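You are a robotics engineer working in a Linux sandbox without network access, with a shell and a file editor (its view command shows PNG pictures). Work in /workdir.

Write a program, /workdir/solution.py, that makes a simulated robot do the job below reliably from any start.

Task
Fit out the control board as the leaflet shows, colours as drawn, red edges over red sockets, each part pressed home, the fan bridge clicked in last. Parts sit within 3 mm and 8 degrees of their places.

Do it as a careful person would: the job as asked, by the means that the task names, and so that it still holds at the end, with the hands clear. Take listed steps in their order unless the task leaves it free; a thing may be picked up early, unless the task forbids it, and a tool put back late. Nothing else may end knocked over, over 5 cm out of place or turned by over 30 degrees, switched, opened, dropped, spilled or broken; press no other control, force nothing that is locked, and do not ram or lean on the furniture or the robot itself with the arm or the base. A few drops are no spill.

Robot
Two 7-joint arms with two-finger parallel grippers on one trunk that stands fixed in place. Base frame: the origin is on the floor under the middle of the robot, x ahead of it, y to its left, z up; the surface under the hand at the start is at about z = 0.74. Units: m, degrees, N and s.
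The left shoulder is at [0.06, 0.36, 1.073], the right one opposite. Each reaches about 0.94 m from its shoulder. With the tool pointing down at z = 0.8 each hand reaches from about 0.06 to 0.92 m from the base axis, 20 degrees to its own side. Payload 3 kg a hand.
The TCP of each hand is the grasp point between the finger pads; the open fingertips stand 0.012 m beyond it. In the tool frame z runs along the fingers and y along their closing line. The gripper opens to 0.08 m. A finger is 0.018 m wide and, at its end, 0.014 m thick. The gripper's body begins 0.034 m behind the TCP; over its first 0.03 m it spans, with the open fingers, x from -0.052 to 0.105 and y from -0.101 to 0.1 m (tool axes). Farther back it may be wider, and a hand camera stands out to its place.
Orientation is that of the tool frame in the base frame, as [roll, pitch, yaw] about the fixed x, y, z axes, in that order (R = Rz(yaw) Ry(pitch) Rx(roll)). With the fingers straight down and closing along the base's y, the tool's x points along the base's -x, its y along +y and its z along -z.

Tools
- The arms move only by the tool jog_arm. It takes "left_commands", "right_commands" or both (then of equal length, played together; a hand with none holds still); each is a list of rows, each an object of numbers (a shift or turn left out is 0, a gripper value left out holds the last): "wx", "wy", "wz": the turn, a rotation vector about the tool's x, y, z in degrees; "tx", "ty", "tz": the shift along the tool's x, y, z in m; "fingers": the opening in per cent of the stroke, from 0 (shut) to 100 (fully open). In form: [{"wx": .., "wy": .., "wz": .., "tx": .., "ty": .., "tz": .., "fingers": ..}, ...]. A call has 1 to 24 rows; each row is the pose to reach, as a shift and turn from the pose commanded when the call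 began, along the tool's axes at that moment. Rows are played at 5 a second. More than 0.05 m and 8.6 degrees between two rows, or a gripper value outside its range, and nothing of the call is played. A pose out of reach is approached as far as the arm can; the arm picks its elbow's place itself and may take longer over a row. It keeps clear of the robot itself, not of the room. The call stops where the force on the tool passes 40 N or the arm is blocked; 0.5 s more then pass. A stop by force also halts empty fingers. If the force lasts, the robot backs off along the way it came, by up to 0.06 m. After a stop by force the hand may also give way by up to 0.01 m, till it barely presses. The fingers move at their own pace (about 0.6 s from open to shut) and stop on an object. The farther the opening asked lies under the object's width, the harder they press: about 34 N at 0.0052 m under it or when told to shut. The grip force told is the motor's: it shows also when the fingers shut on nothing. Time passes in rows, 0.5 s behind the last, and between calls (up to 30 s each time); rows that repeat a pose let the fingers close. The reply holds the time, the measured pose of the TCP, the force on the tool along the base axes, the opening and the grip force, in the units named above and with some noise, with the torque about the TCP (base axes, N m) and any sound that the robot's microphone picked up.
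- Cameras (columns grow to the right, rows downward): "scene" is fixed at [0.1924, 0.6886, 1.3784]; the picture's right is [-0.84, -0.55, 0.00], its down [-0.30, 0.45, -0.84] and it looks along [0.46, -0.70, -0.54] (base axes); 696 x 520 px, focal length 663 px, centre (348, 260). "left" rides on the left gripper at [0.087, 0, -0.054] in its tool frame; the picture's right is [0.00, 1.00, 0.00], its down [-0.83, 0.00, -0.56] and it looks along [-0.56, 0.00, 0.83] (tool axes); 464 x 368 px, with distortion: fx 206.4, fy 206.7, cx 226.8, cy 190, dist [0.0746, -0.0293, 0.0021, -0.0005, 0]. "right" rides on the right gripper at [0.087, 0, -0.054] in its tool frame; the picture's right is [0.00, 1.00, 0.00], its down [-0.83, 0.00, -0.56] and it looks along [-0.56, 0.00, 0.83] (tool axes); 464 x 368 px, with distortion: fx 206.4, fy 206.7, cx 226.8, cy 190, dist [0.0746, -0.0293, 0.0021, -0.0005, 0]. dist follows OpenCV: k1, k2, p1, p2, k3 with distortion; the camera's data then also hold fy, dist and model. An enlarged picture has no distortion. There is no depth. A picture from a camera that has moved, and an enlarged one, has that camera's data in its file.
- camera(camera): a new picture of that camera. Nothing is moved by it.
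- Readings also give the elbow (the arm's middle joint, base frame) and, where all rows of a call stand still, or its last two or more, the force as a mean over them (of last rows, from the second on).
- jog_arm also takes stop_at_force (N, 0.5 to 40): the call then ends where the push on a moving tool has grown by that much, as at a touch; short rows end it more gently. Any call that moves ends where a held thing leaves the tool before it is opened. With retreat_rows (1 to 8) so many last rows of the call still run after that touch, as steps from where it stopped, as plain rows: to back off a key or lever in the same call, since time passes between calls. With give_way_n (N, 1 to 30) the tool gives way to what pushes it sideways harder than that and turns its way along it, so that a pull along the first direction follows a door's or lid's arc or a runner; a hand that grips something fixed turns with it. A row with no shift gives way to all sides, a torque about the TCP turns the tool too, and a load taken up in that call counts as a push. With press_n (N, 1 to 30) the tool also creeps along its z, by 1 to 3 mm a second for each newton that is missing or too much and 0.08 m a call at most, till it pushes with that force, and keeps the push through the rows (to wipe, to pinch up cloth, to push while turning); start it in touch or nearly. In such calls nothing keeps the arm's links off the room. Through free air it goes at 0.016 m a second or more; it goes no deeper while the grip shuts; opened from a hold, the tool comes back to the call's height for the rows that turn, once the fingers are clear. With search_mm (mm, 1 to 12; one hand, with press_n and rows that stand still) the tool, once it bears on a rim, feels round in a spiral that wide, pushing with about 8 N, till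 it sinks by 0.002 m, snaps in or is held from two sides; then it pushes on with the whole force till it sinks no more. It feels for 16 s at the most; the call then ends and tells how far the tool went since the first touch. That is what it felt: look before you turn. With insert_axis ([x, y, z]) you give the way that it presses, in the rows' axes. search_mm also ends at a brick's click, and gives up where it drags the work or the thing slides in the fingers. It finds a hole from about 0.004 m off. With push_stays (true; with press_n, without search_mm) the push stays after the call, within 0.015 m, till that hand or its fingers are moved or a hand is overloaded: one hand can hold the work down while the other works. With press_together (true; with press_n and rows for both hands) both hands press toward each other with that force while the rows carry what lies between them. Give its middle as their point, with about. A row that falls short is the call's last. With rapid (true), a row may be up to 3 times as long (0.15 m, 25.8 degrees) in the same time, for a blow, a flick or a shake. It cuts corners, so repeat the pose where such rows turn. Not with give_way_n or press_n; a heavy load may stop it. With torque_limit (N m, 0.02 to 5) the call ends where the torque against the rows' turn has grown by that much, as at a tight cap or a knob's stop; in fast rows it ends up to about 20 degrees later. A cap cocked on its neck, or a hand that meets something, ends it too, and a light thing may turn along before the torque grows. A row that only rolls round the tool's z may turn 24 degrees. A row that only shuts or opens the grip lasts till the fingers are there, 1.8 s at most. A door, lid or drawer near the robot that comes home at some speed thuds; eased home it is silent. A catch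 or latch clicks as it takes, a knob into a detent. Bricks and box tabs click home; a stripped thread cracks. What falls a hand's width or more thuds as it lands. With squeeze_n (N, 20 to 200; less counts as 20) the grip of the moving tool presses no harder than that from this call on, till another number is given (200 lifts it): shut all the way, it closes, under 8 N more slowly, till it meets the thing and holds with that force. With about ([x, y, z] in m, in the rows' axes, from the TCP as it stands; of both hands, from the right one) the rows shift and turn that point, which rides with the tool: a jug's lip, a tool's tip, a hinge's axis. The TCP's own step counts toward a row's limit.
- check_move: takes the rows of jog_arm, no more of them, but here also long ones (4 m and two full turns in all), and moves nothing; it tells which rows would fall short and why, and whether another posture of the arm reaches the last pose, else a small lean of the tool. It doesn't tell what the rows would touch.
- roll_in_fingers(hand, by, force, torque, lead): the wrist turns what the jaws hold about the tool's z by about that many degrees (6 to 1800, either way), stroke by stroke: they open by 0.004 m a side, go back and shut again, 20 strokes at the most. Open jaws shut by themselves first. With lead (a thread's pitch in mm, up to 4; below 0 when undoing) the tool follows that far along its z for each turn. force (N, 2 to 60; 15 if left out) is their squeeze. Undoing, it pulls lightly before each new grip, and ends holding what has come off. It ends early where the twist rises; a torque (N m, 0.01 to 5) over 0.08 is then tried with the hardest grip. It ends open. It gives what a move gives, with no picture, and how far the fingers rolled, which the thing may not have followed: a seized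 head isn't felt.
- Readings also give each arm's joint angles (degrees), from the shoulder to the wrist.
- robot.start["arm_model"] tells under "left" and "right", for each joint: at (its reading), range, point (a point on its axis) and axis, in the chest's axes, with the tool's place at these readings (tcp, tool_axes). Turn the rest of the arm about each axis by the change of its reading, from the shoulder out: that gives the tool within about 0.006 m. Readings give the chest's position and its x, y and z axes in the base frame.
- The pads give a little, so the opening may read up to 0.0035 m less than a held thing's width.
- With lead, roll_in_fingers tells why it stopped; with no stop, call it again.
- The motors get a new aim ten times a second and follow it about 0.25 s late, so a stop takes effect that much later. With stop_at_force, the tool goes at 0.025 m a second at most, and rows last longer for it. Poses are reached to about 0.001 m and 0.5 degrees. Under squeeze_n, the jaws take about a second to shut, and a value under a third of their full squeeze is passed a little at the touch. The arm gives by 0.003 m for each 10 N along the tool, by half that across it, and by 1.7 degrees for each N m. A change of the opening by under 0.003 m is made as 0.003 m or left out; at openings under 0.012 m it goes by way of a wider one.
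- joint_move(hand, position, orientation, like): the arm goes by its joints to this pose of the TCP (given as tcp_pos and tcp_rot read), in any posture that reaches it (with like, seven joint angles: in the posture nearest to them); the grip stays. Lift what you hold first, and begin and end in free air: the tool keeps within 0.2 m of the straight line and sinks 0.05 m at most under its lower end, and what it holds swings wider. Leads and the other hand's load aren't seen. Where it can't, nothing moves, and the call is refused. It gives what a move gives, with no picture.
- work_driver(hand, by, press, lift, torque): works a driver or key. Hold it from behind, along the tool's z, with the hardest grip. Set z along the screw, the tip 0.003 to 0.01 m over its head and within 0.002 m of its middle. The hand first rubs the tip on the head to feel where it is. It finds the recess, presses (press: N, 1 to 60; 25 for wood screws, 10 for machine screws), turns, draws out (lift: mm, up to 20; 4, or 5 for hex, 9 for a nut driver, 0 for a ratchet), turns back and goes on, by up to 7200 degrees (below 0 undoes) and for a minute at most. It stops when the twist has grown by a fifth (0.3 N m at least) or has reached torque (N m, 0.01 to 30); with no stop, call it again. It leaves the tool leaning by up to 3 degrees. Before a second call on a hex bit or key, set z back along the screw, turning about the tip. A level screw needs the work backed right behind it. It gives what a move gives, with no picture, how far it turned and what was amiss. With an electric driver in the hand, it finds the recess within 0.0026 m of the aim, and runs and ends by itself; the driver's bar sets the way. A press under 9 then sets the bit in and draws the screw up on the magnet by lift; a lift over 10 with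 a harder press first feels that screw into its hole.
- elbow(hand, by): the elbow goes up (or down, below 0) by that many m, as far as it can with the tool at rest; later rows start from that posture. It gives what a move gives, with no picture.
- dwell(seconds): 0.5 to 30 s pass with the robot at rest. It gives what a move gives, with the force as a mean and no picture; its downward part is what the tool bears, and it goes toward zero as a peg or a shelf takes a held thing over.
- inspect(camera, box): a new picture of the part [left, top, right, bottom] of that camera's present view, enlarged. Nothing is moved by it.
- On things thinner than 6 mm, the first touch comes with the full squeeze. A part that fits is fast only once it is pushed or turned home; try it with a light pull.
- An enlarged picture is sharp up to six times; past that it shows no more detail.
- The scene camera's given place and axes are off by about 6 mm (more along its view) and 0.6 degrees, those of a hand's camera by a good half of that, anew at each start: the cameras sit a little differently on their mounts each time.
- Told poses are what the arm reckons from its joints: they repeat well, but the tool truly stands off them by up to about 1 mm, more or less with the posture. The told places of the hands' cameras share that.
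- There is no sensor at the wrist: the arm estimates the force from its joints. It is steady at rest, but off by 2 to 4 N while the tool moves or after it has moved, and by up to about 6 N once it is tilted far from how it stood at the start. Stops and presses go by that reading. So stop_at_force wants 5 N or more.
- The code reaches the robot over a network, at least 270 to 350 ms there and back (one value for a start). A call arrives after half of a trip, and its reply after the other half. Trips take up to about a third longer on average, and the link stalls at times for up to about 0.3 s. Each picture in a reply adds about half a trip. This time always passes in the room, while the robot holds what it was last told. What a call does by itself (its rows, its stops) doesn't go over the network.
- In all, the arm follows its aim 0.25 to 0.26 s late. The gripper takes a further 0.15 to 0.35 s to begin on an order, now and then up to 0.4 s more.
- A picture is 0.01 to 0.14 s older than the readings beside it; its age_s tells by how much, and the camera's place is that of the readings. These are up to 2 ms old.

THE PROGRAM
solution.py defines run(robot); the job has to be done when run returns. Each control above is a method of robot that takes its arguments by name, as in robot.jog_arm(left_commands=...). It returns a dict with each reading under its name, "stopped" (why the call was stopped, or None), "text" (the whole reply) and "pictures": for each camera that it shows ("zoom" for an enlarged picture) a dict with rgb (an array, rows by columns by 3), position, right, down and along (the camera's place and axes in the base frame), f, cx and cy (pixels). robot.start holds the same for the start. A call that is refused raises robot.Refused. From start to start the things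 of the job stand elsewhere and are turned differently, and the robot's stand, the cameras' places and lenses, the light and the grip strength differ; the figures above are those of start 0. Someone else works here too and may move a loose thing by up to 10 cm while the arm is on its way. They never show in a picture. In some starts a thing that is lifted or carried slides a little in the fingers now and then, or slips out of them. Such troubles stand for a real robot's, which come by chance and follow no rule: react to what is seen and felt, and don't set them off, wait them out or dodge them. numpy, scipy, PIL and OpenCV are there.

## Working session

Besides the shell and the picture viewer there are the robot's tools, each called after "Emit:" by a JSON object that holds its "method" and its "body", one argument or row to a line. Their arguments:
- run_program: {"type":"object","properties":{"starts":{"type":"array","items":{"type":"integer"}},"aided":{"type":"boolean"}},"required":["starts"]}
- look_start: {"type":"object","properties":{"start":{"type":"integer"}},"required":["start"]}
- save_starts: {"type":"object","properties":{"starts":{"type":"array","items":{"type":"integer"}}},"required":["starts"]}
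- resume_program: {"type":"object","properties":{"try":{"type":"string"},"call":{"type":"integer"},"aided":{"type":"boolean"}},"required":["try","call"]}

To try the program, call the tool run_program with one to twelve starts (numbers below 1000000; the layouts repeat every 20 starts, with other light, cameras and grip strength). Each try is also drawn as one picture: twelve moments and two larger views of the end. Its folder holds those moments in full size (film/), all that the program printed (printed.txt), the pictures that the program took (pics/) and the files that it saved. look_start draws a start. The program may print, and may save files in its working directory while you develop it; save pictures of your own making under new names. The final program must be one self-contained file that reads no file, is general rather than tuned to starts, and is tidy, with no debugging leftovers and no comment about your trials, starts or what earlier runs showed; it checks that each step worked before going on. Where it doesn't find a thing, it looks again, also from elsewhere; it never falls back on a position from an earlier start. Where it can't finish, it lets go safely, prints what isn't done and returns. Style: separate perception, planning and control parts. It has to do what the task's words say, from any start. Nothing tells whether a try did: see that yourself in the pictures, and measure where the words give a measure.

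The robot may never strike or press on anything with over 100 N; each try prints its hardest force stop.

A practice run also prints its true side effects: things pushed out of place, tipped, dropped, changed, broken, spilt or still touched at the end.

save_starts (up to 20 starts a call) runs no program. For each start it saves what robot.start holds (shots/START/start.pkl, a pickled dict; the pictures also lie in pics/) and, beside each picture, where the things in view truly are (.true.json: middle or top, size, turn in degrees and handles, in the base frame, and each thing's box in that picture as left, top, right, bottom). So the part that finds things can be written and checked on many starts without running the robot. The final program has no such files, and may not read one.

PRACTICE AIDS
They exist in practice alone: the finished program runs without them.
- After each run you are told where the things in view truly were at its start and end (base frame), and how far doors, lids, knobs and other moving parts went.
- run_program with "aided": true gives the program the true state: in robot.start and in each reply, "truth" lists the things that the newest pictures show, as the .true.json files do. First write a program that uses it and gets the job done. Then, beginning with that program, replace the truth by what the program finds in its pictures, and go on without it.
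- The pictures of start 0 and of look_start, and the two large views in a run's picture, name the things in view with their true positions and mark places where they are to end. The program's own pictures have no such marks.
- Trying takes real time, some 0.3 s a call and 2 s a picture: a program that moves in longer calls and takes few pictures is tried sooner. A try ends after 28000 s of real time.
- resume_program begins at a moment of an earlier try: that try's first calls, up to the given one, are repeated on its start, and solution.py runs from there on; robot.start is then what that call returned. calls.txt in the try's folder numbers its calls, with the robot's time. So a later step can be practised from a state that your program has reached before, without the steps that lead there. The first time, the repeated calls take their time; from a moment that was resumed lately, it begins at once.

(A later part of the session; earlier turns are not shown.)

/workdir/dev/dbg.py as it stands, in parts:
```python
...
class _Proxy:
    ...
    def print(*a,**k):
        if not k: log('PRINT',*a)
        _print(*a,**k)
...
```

View /workdir/runs/044_start340/o038_conf.jpg

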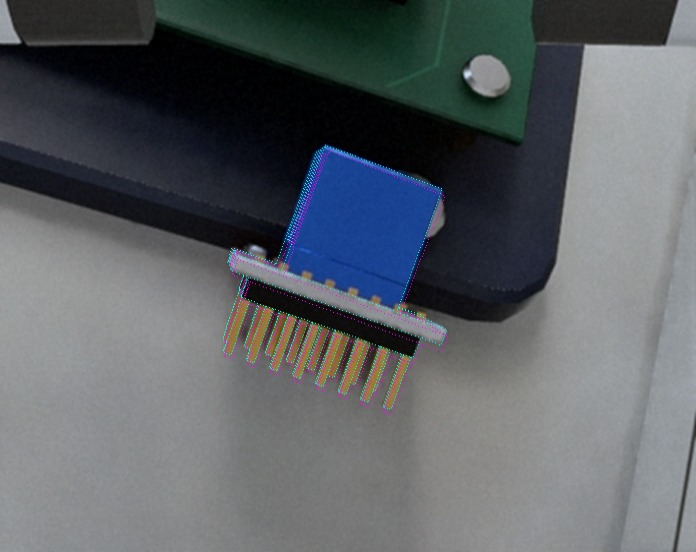

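Emit:
{"method": "run_program", "body": {
  "starts": [412,413,414,415,416,417,418,419,420,423,426,429],
  "aided": false
}}

```text
start 412: the program ran to its end; ended at 1026 s after 505 calls; force stops 0; side effects: none; picture: runs/048_start412/film.png
truly, at the start (base frame, m): stepper driver middle [0.487, 0.132, 0.749], turned 75.0 degrees; terminal plug middle [0.431, -0.058, 0.747], turned 30.0 degrees; relay middle [0.701, 0.31, 0.751], turned 71.0 degrees; stepper driver middle [0.703, 0.102, 0.749], turned -159.0 degrees; terminal plug middle [0.492, 0.037, 0.747], turned -8.0 degrees; stepper driver middle [0.482, -0.174, 0.749], turned 67.0 degrees; blade fuse middle [0.525, -0.24, 0.756], turned -90.0 degrees; stepper driver middle [0.517, -0.457, 0.749], turned -118.0 degrees; firmware stick middle [0.524, -0.344, 0.766], turned -90.0 degrees; radio module middle [0.481, -0.096, 0.75], turned 17.0 degrees; blade fuse middle [0.58, -0.293, 0.756], turned -90.0 degrees; fan bridge middle [0.673, -0.311, 0.763], turned -80.0 degrees; parts holder middle [0.552, -0.292, 0.748], turned -90.0 degrees; parts holder middle [0.651, 0.223, 0.746], turned -93.0 degrees
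truly, at the end (base frame, m): stepper driver middle [0.675, -0.066, 0.771], turned -90.0 degrees; terminal plug middle [0.583, -0.012, 0.77], turned -90.0 degrees; relay middle [0.633, 0.012, 0.775], turned 90.0 degrees; stepper driver middle [0.675, -0.034, 0.771], turned -90.0 degrees; terminal plug middle [0.583, 0.026, 0.77], turned -90.0 degrees; stepper driver middle [0.675, -0.002, 0.771], turned -90.0 degrees; blade fuse middle [0.586, -0.091, 0.77], turned -90.0 degrees; stepper driver middle [0.675, -0.098, 0.771], turned -90.0 degrees; firmware stick middle [0.605, -0.131, 0.781], turned -90.0 degrees; radio module middle [0.631, -0.09, 0.769], turned -90.0 degrees; blade fuse middle [0.586, -0.054, 0.77], turned -90.0 degrees; fan bridge middle [0.675, -0.05, 0.781], turned -90.0 degrees; parts holder middle [0.552, -0.292, 0.748], turned -90.0 degrees; parts holder middle [0.651, 0.223, 0.746], turned -93.0 degrees
Trouble: the blue stepper driver has shifted in the fingers.
Trouble: the gold stepper driver has shifted in the fingers.
All parts are fitted.

start 413: the program ran to its end; ended at 1017 s after 510 calls; force stops 0; side effects: none; picture: runs/048_start413/film.png
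truly, at the start (base frame, m): stepper driver middle [0.702, 0.071, 0.749], turned -157.0 degrees; terminal plug middle [0.489, 0.085, 0.747], turned -108.0 degrees; relay middle [0.471, -0.093, 0.748], turned 56.0 degrees; stepper driver middle [0.516, -0.04, 0.749], turned 32.0 degrees; terminal plug middle [0.779, 0.141, 0.747], turned -133.0 degrees; stepper driver middle [0.735, 0.148, 0.749], turned 0.0 degrees; blade fuse middle [0.472, -0.3, 0.756], turned -80.0 degrees; stepper driver middle [0.434, -0.035, 0.749], turned 30.0 degrees; firmware stick middle [0.491, -0.402, 0.766], turned -80.0 degrees; radio module middle [0.584, -0.49, 0.75], turned 45.0 degrees; blade fuse middle [0.537, -0.341, 0.756], turned -80.0 degrees; fan bridge middle [0.778, -0.446, 0.763], turned 169.0 degrees; parts holder middle [0.615, 0.135, 0.746], turned -90.0 degrees; parts holder middle [0.509, -0.346, 0.748], turned -80.0 degrees
truly, at the end (base frame, m): stepper driver middle [0.675, -0.116, 0.771], turned -90.0 degrees; terminal plug middle [0.583, -0.024, 0.77], turned -90.0 degrees; relay middle [0.633, -0.038, 0.775], turned 90.0 degrees; stepper driver middle [0.675, -0.084, 0.771], turned -90.0 degrees; terminal plug middle [0.583, -0.062, 0.77], turned -90.0 degrees; stepper driver middle [0.675, -0.052, 0.771], turned -90.0 degrees; blade fuse middle [0.586, -0.141, 0.77], turned -90.0 degrees; stepper driver middle [0.675, -0.148, 0.771], turned -90.0 degrees; firmware stick middle [0.605, -0.181, 0.781], turned -91.0 degrees; radio module middle [0.631, -0.14, 0.769], turned -90.0 degrees; blade fuse middle [0.586, -0.103, 0.77], turned -90.0 degrees; fan bridge middle [0.675, -0.1, 0.781], turned -90.0 degrees; parts holder middle [0.509, -0.346, 0.748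], turned -80.0 degrees; folded teal t-shirt middle [0.643, 0.588, 0.769], turned -89.0 degrees
All parts are fitted.

start 414: the program ran to its end; ended at 1116 s after 557 calls; force stops 0; side effects: none; picture: runs/048_start414/film.png
truly, at the start (base frame, m): stepper driver middle [0.497, 0.118, 0.749], turned -17.0 degrees; terminal plug middle [0.79, 0.194, 0.747], turned 81.0 degrees; relay middle [0.734, 0.277, 0.76], turned -93.0 degrees; stepper driver middle [0.742, 0.105, 0.749], turned 30.0 degrees; terminal plug middle [0.638, 0.176, 0.751], turned 166.0 degrees; stepper driver middle [0.511, 0.194, 0.749], turned -61.0 degrees; blade fuse middle [0.55, -0.25, 0.756], turned -81.0 degrees; stepper driver middle [0.538, -0.103, 0.749], turned -53.0 degrees; firmware stick middle [0.566, -0.352, 0.766], turned -81.0 degrees; radio module middle [0.543, -0.173, 0.75], turned 37.0 degrees; blade fuse middle [0.613, -0.292, 0.756], turned -81.0 degrees; fan bridge middle [0.772, -0.327, 0.763], turned -95.0 degrees; parts holder middle [0.691, 0.223, 0.746], turned -97.0 degrees; parts holder middle [0.585, -0.297, 0.748], turned -81.0 degrees
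truly, at the end (base frame, m): stepper driver middle [0.725, -0.066, 0.771], turned -90.0 degrees; terminal plug middle [0.633, 0.026, 0.77], turned -90.0 degrees; relay middle [0.683, 0.012, 0.775], turned -90.0 degrees; stepper driver middle [0.725, -0.098, 0.771], turned -90.0 degrees; terminal plug middle [0.633, -0.012, 0.77], turned -90.0 degrees; stepper driver middle [0.725, -0.002, 0.771], turned -90.0 degrees; blade fuse middle [0.636, -0.091, 0.77], turned -90.0 degrees; stepper driver middle [0.725, -0.034, 0.771], turned -90.0 degrees; firmware stick middle [0.655, -0.131, 0.781], turned -90.0 degrees; radio module middle [0.681, -0.09, 0.769], turned -90.0 degrees; blade fuse middle [0.636, -0.053, 0.77], turned -90.0 degrees; fan bridge middle [0.725, -0.05, 0.781], turned -90.0 degrees; parts holder middle [0.585, -0.297, 0.748], turned -81.0 degrees
Trouble: the blue stepper driver has shifted in the fingers.
Trouble: the terminal plug has shifted in the fingers.
Trouble: the right hand got no hold of the terminal plug.
Trouble: the terminal plug slipped out of the fingers.
All parts are fitted.

start 415: the program ran to its end; ended at 1192 s after 582 calls; force stops 0; side effects: none; picture: runs/048_start415/film.png
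truly, at the start (base frame, m): stepper driver middle [0.522, -0.014, 0.749], turned 119.0 degrees; terminal plug middle [0.466, -0.087, 0.747], turned -89.0 degrees; relay middle [0.765, 0.049, 0.748], turned -124.0 degrees; stepper driver middle [0.497, 0.037, 0.749], turned 125.0 degrees; terminal plug middle [0.766, -0.025, 0.747], turned -158.0 degrees; stepper driver middle [0.507, 0.159, 0.749], turned -157.0 degrees; blade fuse middle [0.509, -0.27, 0.756], turned -95.0 degrees; stepper driver middle [0.706, -0.271, 0.749], turned 30.0 degrees; firmware stick middle [0.499, -0.374, 0.766], turned -95.0 degrees; radio module middle [0.686, -0.329, 0.75], turned 90.0 degrees; blade fuse middle [0.559, -0.327, 0.756], turned -95.0 degrees; fan bridge middle [0.886, -0.339, 0.763], turned -14.0 degrees; parts holder middle [0.615, 0.185, 0.746], turned -90.0 degrees; parts holder middle [0.531, -0.325, 0.748], turned -95.0 degrees; leaflet middle [0.904, -0.021, 0.873], turned -89.0 degrees
truly, at the end (base frame, m): stepper driver middle [0.675, -0.066, 0.771], turned -90.0 degrees; terminal plug middle [0.583, 0.026, 0.77], turned -90.0 degrees; relay middle [0.633, 0.012, 0.775], turned 90.0 degrees; stepper driver middle [0.675, -0.034, 0.771], turned -90.0 degrees; terminal plug middle [0.583, -0.012, 0.77], turned -90.0 degrees; stepper driver middle [0.675, -0.098, 0.771], turned -90.0 degrees; blade fuse middle [0.586, -0.092, 0.77], turned -89.0 degrees; stepper driver middle [0.675, -0.002, 0.771], turned -90.0 degrees; firmware stick middle [0.605, -0.131, 0.781], turned -90.0 degrees; radio module middle [0.631, -0.09, 0.769], turned -90.0 degrees; blade fuse middle [0.586, -0.054, 0.77], turned -90.0 degrees; fan bridge middle [0.675, -0.05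, 0.781], turned -90.0 degrees; parts holder middle [0.531, -0.325, 0.748], turned -95.0 degrees; parts holder middle [0.615, 0.185, 0.746], turned -90.0 degrees; folded teal t-shirt middle [0.643, 0.638, 0.769], turned -89.0 degrees
Trouble: the gold stepper driver did not click home.
All parts are fitted.

start 416: the program ran to its end; ended at 1070 s after 516 calls; force stops 0; side effects: none; picture: runs/048_start416/film.png
truly, at the start (base frame, m): stepper driver middle [0.539, 0.186, 0.749], turned -160.0 degrees; terminal plug middle [0.541, -0.169, 0.747], turned -83.0 degrees; relay middle [0.58, 0.101, 0.748], turned -160.0 degrees; stepper driver middle [0.51, -0.102, 0.749], turned 12.0 degrees; terminal plug middle [0.794, 0.237, 0.747], turned -82.0 degrees; stepper driver middle [0.531, 0.121, 0.749], turned 106.0 degrees; blade fuse middle [0.567, -0.276, 0.756], turned -86.0 degrees; stepper driver middle [0.532, 0.013, 0.749], turned 84.0 degrees; firmware stick middle [0.573, -0.38, 0.766], turned -86.0 degrees; radio module middle [0.479, -0.225, 0.75], turned 44.0 degrees; blade fuse middle [0.626, -0.325, 0.756], turned -86.0 degrees; fan bridge middle [0.881, -0.382, 0.763], turned 163.0 degrees; parts holder middle [0.598, -0.327, 0.748], turned -86.0 degrees; parts holder middle [0.665, 0.185, 0.746], turned -90.0 degrees; leaflet middle [0.892, -0.04, 0.873], turned -95.0 degrees
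truly, at the end (base frame, m): stepper driver middle [0.725, -0.066, 0.771], turned -90.0 degrees; terminal plug middle [0.633, 0.026, 0.77], turned -89.0 degrees; relay middle [0.683, 0.012, 0.775], turned -90.0 degrees; stepper driver middle [0.725, -0.002, 0.771], turned -90.0 degrees; terminal plug middle [0.633, -0.012, 0.77], turned -90.0 degrees; stepper driver middle [0.725, -0.098, 0.771], turned -90.0 degrees; blade fuse middle [0.636, -0.091, 0.77], turned -89.0 degrees; stepper driver middle [0.725, -0.034, 0.771], turned -90.0 degrees; firmware stick middle [0.655, -0.13, 0.78], turned -90.0 degrees; radio module middle [0.681, -0.09, 0.769], turned -90.0 degrees; blade fuse middle [0.636, -0.053, 0.77], turned -90.0 degrees; fan bridge middle [0.725, -0.05, 0.781], turned -90.0 degrees; parts holder middle [0.598, -0.327, 0.748], turned -86.0 degrees
Trouble: the gold stepper driver did not click home.
All parts are fitted.

start 417: the program ran to its end; ended at 1303 s after 589 calls; force stops 0; side effects: none; picture: runs/048_start417/film.png
truly, at the start (base frame, m): stepper driver middle [0.705, 0.118, 0.749], turned -112.0 degrees; terminal plug middle [0.744, -0.136, 0.747], turned 9.0 degrees; relay middle [0.573, 0.215, 0.752], turned 73.0 degrees; stepper driver middle [0.506, 0.255, 0.749], turned 170.0 degrees; terminal plug middle [0.806, 0.241, 0.747], turned -17.0 degrees; stepper driver middle [0.536, 0.038, 0.749], turned -105.0 degrees; blade fuse middle [0.544, -0.244, 0.756], turned -92.0 degrees; stepper driver middle [0.432, -0.072, 0.749], turned -146.0 degrees; firmware stick middle [0.54, -0.348, 0.766], turned -92.0 degrees; radio module middle [0.439, -0.233, 0.75], turned 123.0 degrees; blade fuse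 middle [0.598, -0.298, 0.756], turned -92.0 degrees; fan bridge middle [0.714, -0.276, 0.763], turned 102.0 degrees; parts holder middle [0.57, -0.297, 0.748], turned -92.0 degrees; parts holder middle [0.615, 0.185, 0.746], turned -90.0 degrees; leaflet middle [0.895, -0.058, 0.873], turned -86.0 degrees
truly, at the end (base frame, m): stepper driver middle [0.675, -0.066, 0.771], turned -90.0 degrees; terminal plug middle [0.583, -0.012, 0.77], turned -90.0 degrees; relay middle [0.633, 0.012, 0.775], turned 90.0 degrees; stepper driver middle [0.675, -0.002, 0.771], turned -90.0 degrees; terminal plug middle [0.583, 0.026, 0.77], turned -90.0 degrees; stepper driver middle [0.675, -0.098, 0.771], turned -90.0 degrees; blade fuse middle [0.586, -0.091, 0.77], turned -90.0 degrees; stepper driver middle [0.675, -0.034, 0.771], turned -91.0 degrees; firmware stick middle [0.605, -0.131, 0.781], turned -90.0 degrees; radio module middle [0.631, -0.09, 0.769], turned -90.0 degrees; blade fuse middle [0.586, -0.054, 0.77], turned -90.0 degrees; fan bridge middle [0.675, -0.05, 0.781], turned 90.0 degrees; parts holder middle [0.57, -0.297, 0.748], turned -92.0 degrees; parts holder middle [0.615, 0.185, 0.746], turned -90.0 degrees; folded teal t-shirt middle [0.643, 0.638, 0.769], turned -89.0 degrees
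Trouble: the blue stepper driver did not click home.
Trouble: the blue stepper driver did not click home.
Trouble: the blue stepper driver slipped out of the fingers.
Trouble: the gold stepper driver did not click home.
All parts are fitted.

start 418: the program ran to its end; ended at 1351 s after 631 calls; force stops 0; side effects: none; picture: runs/048_start418/film.png
truly, at the start (base frame, m): stepper driver middle [0.634, 0.075, 0.751], turned 40.0 degrees; terminal plug middle [0.539, -0.085, 0.747], turned -18.0 degrees; relay middle [0.714, 0.172, 0.76], turned -85.0 degrees; stepper driver middle [0.518, 0.064, 0.749], turned 41.0 degrees; terminal plug middle [0.485, 0.148, 0.747], turned 44.0 degrees; stepper driver middle [0.499, -0.008, 0.749], turned 125.0 degrees; blade fuse middle [0.548, -0.23, 0.756], turned -90.0 degrees; stepper driver middle [0.699, -0.249, 0.749], turned 112.0 degrees; firmware stick middle [0.549, -0.334, 0.766], turned -90.0 degrees; radio module middle [0.746, 0.098, 0.75], turned 93.0 degrees; blade fuse middle [0.604, -0.282, 0.756], turned -90.0 degrees; fan bridge middle [0.841, -0.3, 0.763], turned 178.0 degrees; parts holder middle [0.576, -0.282, 0.748], turned -90.0 degrees; parts holder middle [0.689, 0.211, 0.746], turned -88.0 degrees
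truly, at the end (base frame, m): stepper driver middle [0.725, -0.066, 0.772], turned -90.0 degrees; terminal plug middle [0.633, -0.012, 0.77], turned -90.0 degrees; relay middle [0.683, 0.012, 0.775], turned -90.0 degrees; stepper driver middle [0.725, -0.034, 0.771], turned -91.0 degrees; terminal plug middle [0.633, 0.026, 0.77], turned -90.0 degrees; stepper driver middle [0.725, -0.098, 0.771], turned -90.0 degrees; blade fuse middle [0.636, -0.092, 0.77], turned -89.0 degrees; stepper driver middle [0.725, -0.002, 0.771], turned -90.0 degrees; firmware stick middle [0.655, -0.131, 0.78], turned -90.0 degrees; radio module middle [0.681, -0.09, 0.769], turned -90.0 degrees; blade fuse middle [0.636, -0.054, 0.77], turned -89.0 degrees; fan bridge middle [0.725, -0.05, 0.781], turned -90.0 degrees; parts holder middle [0.576, -0.282, 0.748], turned -90.0 degrees
Trouble: the terminal plug slipped out of the fingers.
Trouble: the terminal plug slipped out of the fingers.
Trouble: the terminal plug did not click home.
All parts are fitted.

start 419: the program ran to its end; ended at 1101 s after 509 calls; force stops 0; side effects: none; picture: runs/048_start419/film.png
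truly, at the start (base frame, m): stepper driver middle [0.785, 0.121, 0.749], turned 19.0 degrees; terminal plug middle [0.53, -0.024, 0.747], turned -145.0 degrees; relay middle [0.718, 0.155, 0.75], turned -139.0 degrees; stepper driver middle [0.551, 0.104, 0.749], turned 160.0 degrees; terminal plug middle [0.743, 0.069, 0.747], turned 48.0 degrees; stepper driver middle [0.479, -0.103, 0.749], turned 166.0 degrees; blade fuse middle [0.587, -0.283, 0.756], turned -90.0 degrees; stepper driver middle [0.532, -0.164, 0.749], turned -78.0 degrees; firmware stick middle [0.587, -0.387, 0.766], turned -90.0 degrees; radio module middle [0.538, -0.453, 0.75], turned -2.0 degrees; blade fuse middle [0.643, -0.335, 0.756], turned -90.0 degrees; fan bridge middle [0.831, -0.421, 0.763], turned -165.0 degrees; parts holder middle [0.649, 0.136, 0.746], turned -86.0 degrees; parts holder middle [0.615, -0.335, 0.748], turned -90.0 degrees
truly, at the end (base frame, m): stepper driver middle [0.725, -0.116, 0.771], turned -90.0 degrees; terminal plug middle [0.633, -0.024, 0.77], turned -90.0 degrees; relay middle [0.683, -0.038, 0.775], turned -90.0 degrees; stepper driver middle [0.725, -0.148, 0.771], turned -90.0 degrees; terminal plug middle [0.633, -0.061, 0.77], turned -90.0 degrees; stepper driver middle [0.725, -0.052, 0.771], turned -90.0 degrees; blade fuse middle [0.636, -0.142, 0.77], turned -90.0 degrees; stepper driver middle [0.725, -0.084, 0.771], turned -90.0 degrees; firmware stick middle [0.655, -0.18, 0.78], turned -91.0 degrees; radio module middle [0.681, -0.14, 0.769], turned -90.0 degrees; blade fuse middle [0.636, -0.103, 0.77], turned -89.0 degrees; fan bridge middle [0.725, -0.1, 0.781], turned -90.0 degrees; parts holder middle [0.615, -0.335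, 0.748], turned -90.0 degrees
Trouble: the blue stepper driver has shifted in the fingers.
All parts are fitted.

start 420: the program ran to its end; ended at 1851 s after 879 calls; force stops 0; side effects: none; picture: runs/048_start420/film.png
truly, at the start (base frame, m): stepper driver middle [0.81, 0.308, 0.749], turned 140.0 degrees; terminal plug middle [0.711, 0.244, 0.751], turned 55.0 degrees; relay middle [0.71, 0.125, 0.762], turned -131.0 degrees; stepper driver middle [0.508, 0.162, 0.749], turned -142.0 degrees; terminal plug middle [0.538, -0.042, 0.747], turned -77.0 degrees; stepper driver middle [0.587, 0.025, 0.749], turned -85.0 degrees; blade fuse middle [0.57, -0.216, 0.756], turned -86.0 degrees; stepper driver middle [0.738, -0.17, 0.752], turned -94.0 degrees; firmware stick middle [0.578, -0.319, 0.766], turned -86.0 degrees; radio module middle [0.674, -0.393, 0.75], turned -67.0 degrees; blade fuse middle [0.63, -0.263, 0.756], turned -86.0 degrees; fan bridge middle [0.808, -0.375, 0.763], turned -89.0 degrees; parts holder middle [0.602, -0.265, 0.748], turned -86.0 degrees; parts holder middle [0.665, 0.168, 0.746], turned -88.0 degrees
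truly, at the end (base frame, m): stepper driver middle [0.725, -0.066, 0.771], turned -89.0 degrees; terminal plug middle [0.633, -0.011, 0.77], turned -90.0 degrees; relay middle [0.683, 0.012, 0.775], turned -90.0 degrees; stepper driver middle [0.725, -0.002, 0.771], turned -90.0 degrees; terminal plug middle [0.633, 0.026, 0.77], turned -90.0 degrees; stepper driver middle [0.725, -0.034, 0.771], turned -90.0 degrees; blade fuse middle [0.636, -0.091, 0.77], turned -90.0 degrees; stepper driver middle [0.725, -0.098, 0.771], turned -90.0 degrees; firmware stick middle [0.655, -0.131, 0.781], turned -90.0 degrees; radio module middle [0.681, -0.09, 0.769], turned -91.0 degrees; blade fuse middle [0.636, -0.054, 0.77], turned -90.0 degrees; fan bridge middle [0.725, -0.05, 0.781], turned -90.0 degrees; parts holder middle [0.602, -0.265, 0.748], turned -86.0 degrees
Trouble: the blue stepper driver slipped out of the fingers.
Trouble: the blue stepper driver slipped out of the fingers.
Trouble: the gold stepper driver slipped out of the fingers.
Trouble: the relay is stuck in its holder.
Trouble: the firmware stick slipped out of the fingers.
Trouble: the firmware stick slipped out of the fingers.
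All parts are fitted.

start 423: the program ran to its end; ended at 1420 s after 675 calls; force stops 0; side effects: none; picture: runs/048_start423/film.png
truly, at the start (base frame, m): stepper driver middle [0.72, -0.076, 0.752], turned 0.0 degrees; terminal plug middle [0.482, -0.118, 0.747], turned 91.0 degrees; relay middle [0.468, -0.074, 0.748], turned 85.0 degrees; stepper driver middle [0.745, 0.242, 0.749], turned -51.0 degrees; terminal plug middle [0.746, 0.06, 0.747], turned 68.0 degrees; stepper driver middle [0.468, -0.025, 0.749], turned 62.0 degrees; blade fuse middle [0.583, -0.283, 0.756], turned -96.0 degrees; stepper driver middle [0.49, -0.377, 0.749], turned -49.0 degrees; firmware stick middle [0.573, -0.386, 0.766], turned -96.0 degrees; radio module middle [0.583, -0.46, 0.75], turned 64.0 degrees; blade fuse middle [0.634, -0.34, 0.756], turned -96.0 degrees; fan bridge middle [0.727, -0.413, 0.763], turned 82.0 degrees; parts holder middle [0.615, 0.185, 0.746], turned -90.0 degrees; parts holder middle [0.606, -0.337, 0.748], turned -96.0 degrees; leaflet middle [0.886, 0.039, 0.873], turned -89.0 degrees
truly, at the end (base frame, m): stepper driver middle [0.675, -0.066, 0.771], turned -90.0 degrees; terminal plug middle [0.583, 0.026, 0.77], turned -90.0 degrees; relay middle [0.633, 0.012, 0.775], turned 90.0 degrees; stepper driver middle [0.675, -0.098, 0.771], turned -90.0 degrees; terminal plug middle [0.583, -0.012, 0.77], turned -90.0 degrees; stepper driver middle [0.675, -0.034, 0.771], turned -90.0 degrees; blade fuse middle [0.586, -0.092, 0.77], turned -89.0 degrees; stepper driver middle [0.675, -0.002, 0.771], turned -90.0 degrees; firmware stick middle [0.605, -0.131, 0.781], turned -90.0 degrees; radio module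 middle [0.631, -0.09, 0.769], turned -90.0 degrees; blade fuse middle [0.586, -0.053, 0.77], turned -90.0 degrees; fan bridge middle [0.675, -0.05, 0.781], turned 90.0 degrees; parts holder middle [0.606, -0.337, 0.748], turned -96.0 degrees; parts holder middle [0.615, 0.185, 0.746], turned -90.0 degrees; folded teal t-shirt middle [0.643, 0.638, 0.769], turned -89.0 degrees
Trouble: the blue stepper driver has shifted in the fingers.
Trouble: the gold stepper driver slipped out of the fingers.
Trouble: the gold stepper driver has shifted in the fingers.
Trouble: the radio module did not click home.
Trouble: the terminal plug has shifted in the fingers.
Trouble: the terminal plug slipped out of the fingers.
Trouble: the yellow fuse did not click home.
Trouble: the yellow fuse did not click home.
All parts are fitted.

start 426: the program ran to its end; ended at 1137 s after 548 calls; force stops 0; side effects: none; picture: runs/048_start426/film.png
truly, at the start (base frame, m): stepper driver middle [0.588, 0.158, 0.751], turned 91.0 degrees; terminal plug middle [0.653, 0.048, 0.747], turned -28.0 degrees; relay middle [0.436, -0.15, 0.748], turned 91.0 degrees; stepper driver middle [0.655, 0.163, 0.749], turned 24.0 degrees; terminal plug middle [0.467, -0.103, 0.747], turned -126.0 degrees; stepper driver middle [0.681, -0.125, 0.749], turned -120.0 degrees; blade fuse middle [0.492, -0.354, 0.756], turned -94.0 degrees; stepper driver middle [0.417, -0.242, 0.749], turned -38.0 degrees; firmware stick middle [0.485, -0.458, 0.766], turned -94.0 degrees; radio module middle [0.399, -0.403, 0.75], turned -128.0 degrees; blade fuse middle [0.545, -0.41, 0.756], turned -94.0 degrees; fan bridge middle [0.645, -0.435, 0.763], turned -100.0 degrees; parts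 holder middle [0.533, 0.069, 0.746], turned -89.0 degrees; parts holder middle [0.517, -0.408, 0.748], turned -94.0 degrees; leaflet middle [0.859, -0.097, 0.873], turned -105.0 degrees
truly, at the end (base frame, m): stepper driver middle [0.625, -0.166, 0.771], turned -90.0 degrees; terminal plug middle [0.533, -0.074, 0.77], turned -90.0 degrees; relay middle [0.583, -0.088, 0.775], turned -90.0 degrees; stepper driver middle [0.625, -0.102, 0.771], turned -90.0 degrees; terminal plug middle [0.533, -0.112, 0.77], turned -90.0 degrees; stepper driver middle [0.625, -0.198, 0.771], turned -90.0 degrees; blade fuse middle [0.536, -0.192, 0.77], turned -90.0 degrees; stepper driver middle [0.625, -0.134, 0.771], turned -90.0 degrees; firmware stick middle [0.555, -0.231, 0.78], turned -90.0 degrees; radio module middle [0.581, -0.19, 0.769], turned -90.0 degrees; blade fuse middle [0.536, -0.154, 0.77], turned -90.0 degrees; fan bridge middle [0.625, -0.15, 0.781], turned -90.0 degrees; parts holder middle [0.517, -0.408, 0.748], turned -94.0 degrees
Trouble: the relay has shifted in the fingers.
All parts are fitted.

start 429: the program ran to its end; ended at 1159 s after 540 calls; force stops 0; side effects: none; picture: runs/048_start429/film.png
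truly, at the start (base frame, m): stepper driver middle [0.767, 0.101, 0.749], turned 51.0 degrees; terminal plug middle [0.609, 0.098, 0.749], turned 85.0 degrees; relay middle [0.507, -0.144, 0.748], turned 92.0 degrees; stepper driver middle [0.481, 0.21, 0.749], turned 147.0 degrees; terminal plug middle [0.667, 0.205, 0.751], turned 70.0 degrees; stepper driver middle [0.548, -0.03, 0.749], turned -166.0 degrees; blade fuse middle [0.63, -0.283, 0.756], turned -90.0 degrees; stepper driver middle [0.684, -0.211, 0.749], turned -52.0 degrees; firmware stick middle [0.63, -0.387, 0.766], turned -90.0 degrees; radio module middle [0.696, 0.121, 0.75], turned 160.0 degrees; blade fuse middle [0.686, -0.336, 0.756], turned -90.0 degrees; fan bridge middle [0.846, -0.269, 0.763], turned -1.0 degrees; parts holder middle [0.658, -0.335, 0.748], turned -90.0 degrees; parts holder middle [0.605, 0.187, 0.746], turned -101.0 degrees
truly, at the end (base frame, m): stepper driver middle [0.725, -0.066, 0.771], turned -90.0 degrees; terminal plug middle [0.633, -0.012, 0.77], turned -90.0 degrees; relay middle [0.683, 0.012, 0.775], turned 90.0 degrees; stepper driver middle [0.725, -0.098, 0.771], turned -90.0 degrees; terminal plug middle [0.633, 0.026, 0.77], turned -90.0 degrees; stepper driver middle [0.725, -0.034, 0.771], turned -90.0 degrees; blade fuse middle [0.636, -0.092, 0.77], turned -90.0 degrees; stepper driver middle [0.725, -0.002, 0.771], turned -90.0 degrees; firmware stick middle [0.655, -0.131, 0.78], turned -90.0 degrees; radio module middle [0.681, -0.09, 0.769], turned -90.0 degrees; blade fuse middle [0.636, -0.053, 0.77], turned -90.0 degrees; fan bridge middle [0.725, -0.05, 0.781], turned 90.0 degrees; parts holder middle [0.658, -0.335, 0.748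], turned -90.0 degrees; parts holder middle [0.605, 0.187, 0.746], turned -101.0 degrees
Trouble: the blue stepper driver has shifted in the fingers.
Trouble: the gold stepper driver did not click home.
All parts are fitted.
```

```bash
cd /workdir && cmp solution.py dev/final_v2.py && echo same && python -c "import ast;ast.parse(open('solution.py').read());print('parses')" && wc -l solution.py && grep -nE "open\(|np\.load|pickle|imread|imwrite|truth|\.save\(" solution.py | head
```

```text
same
parses
2620 solution.py
```

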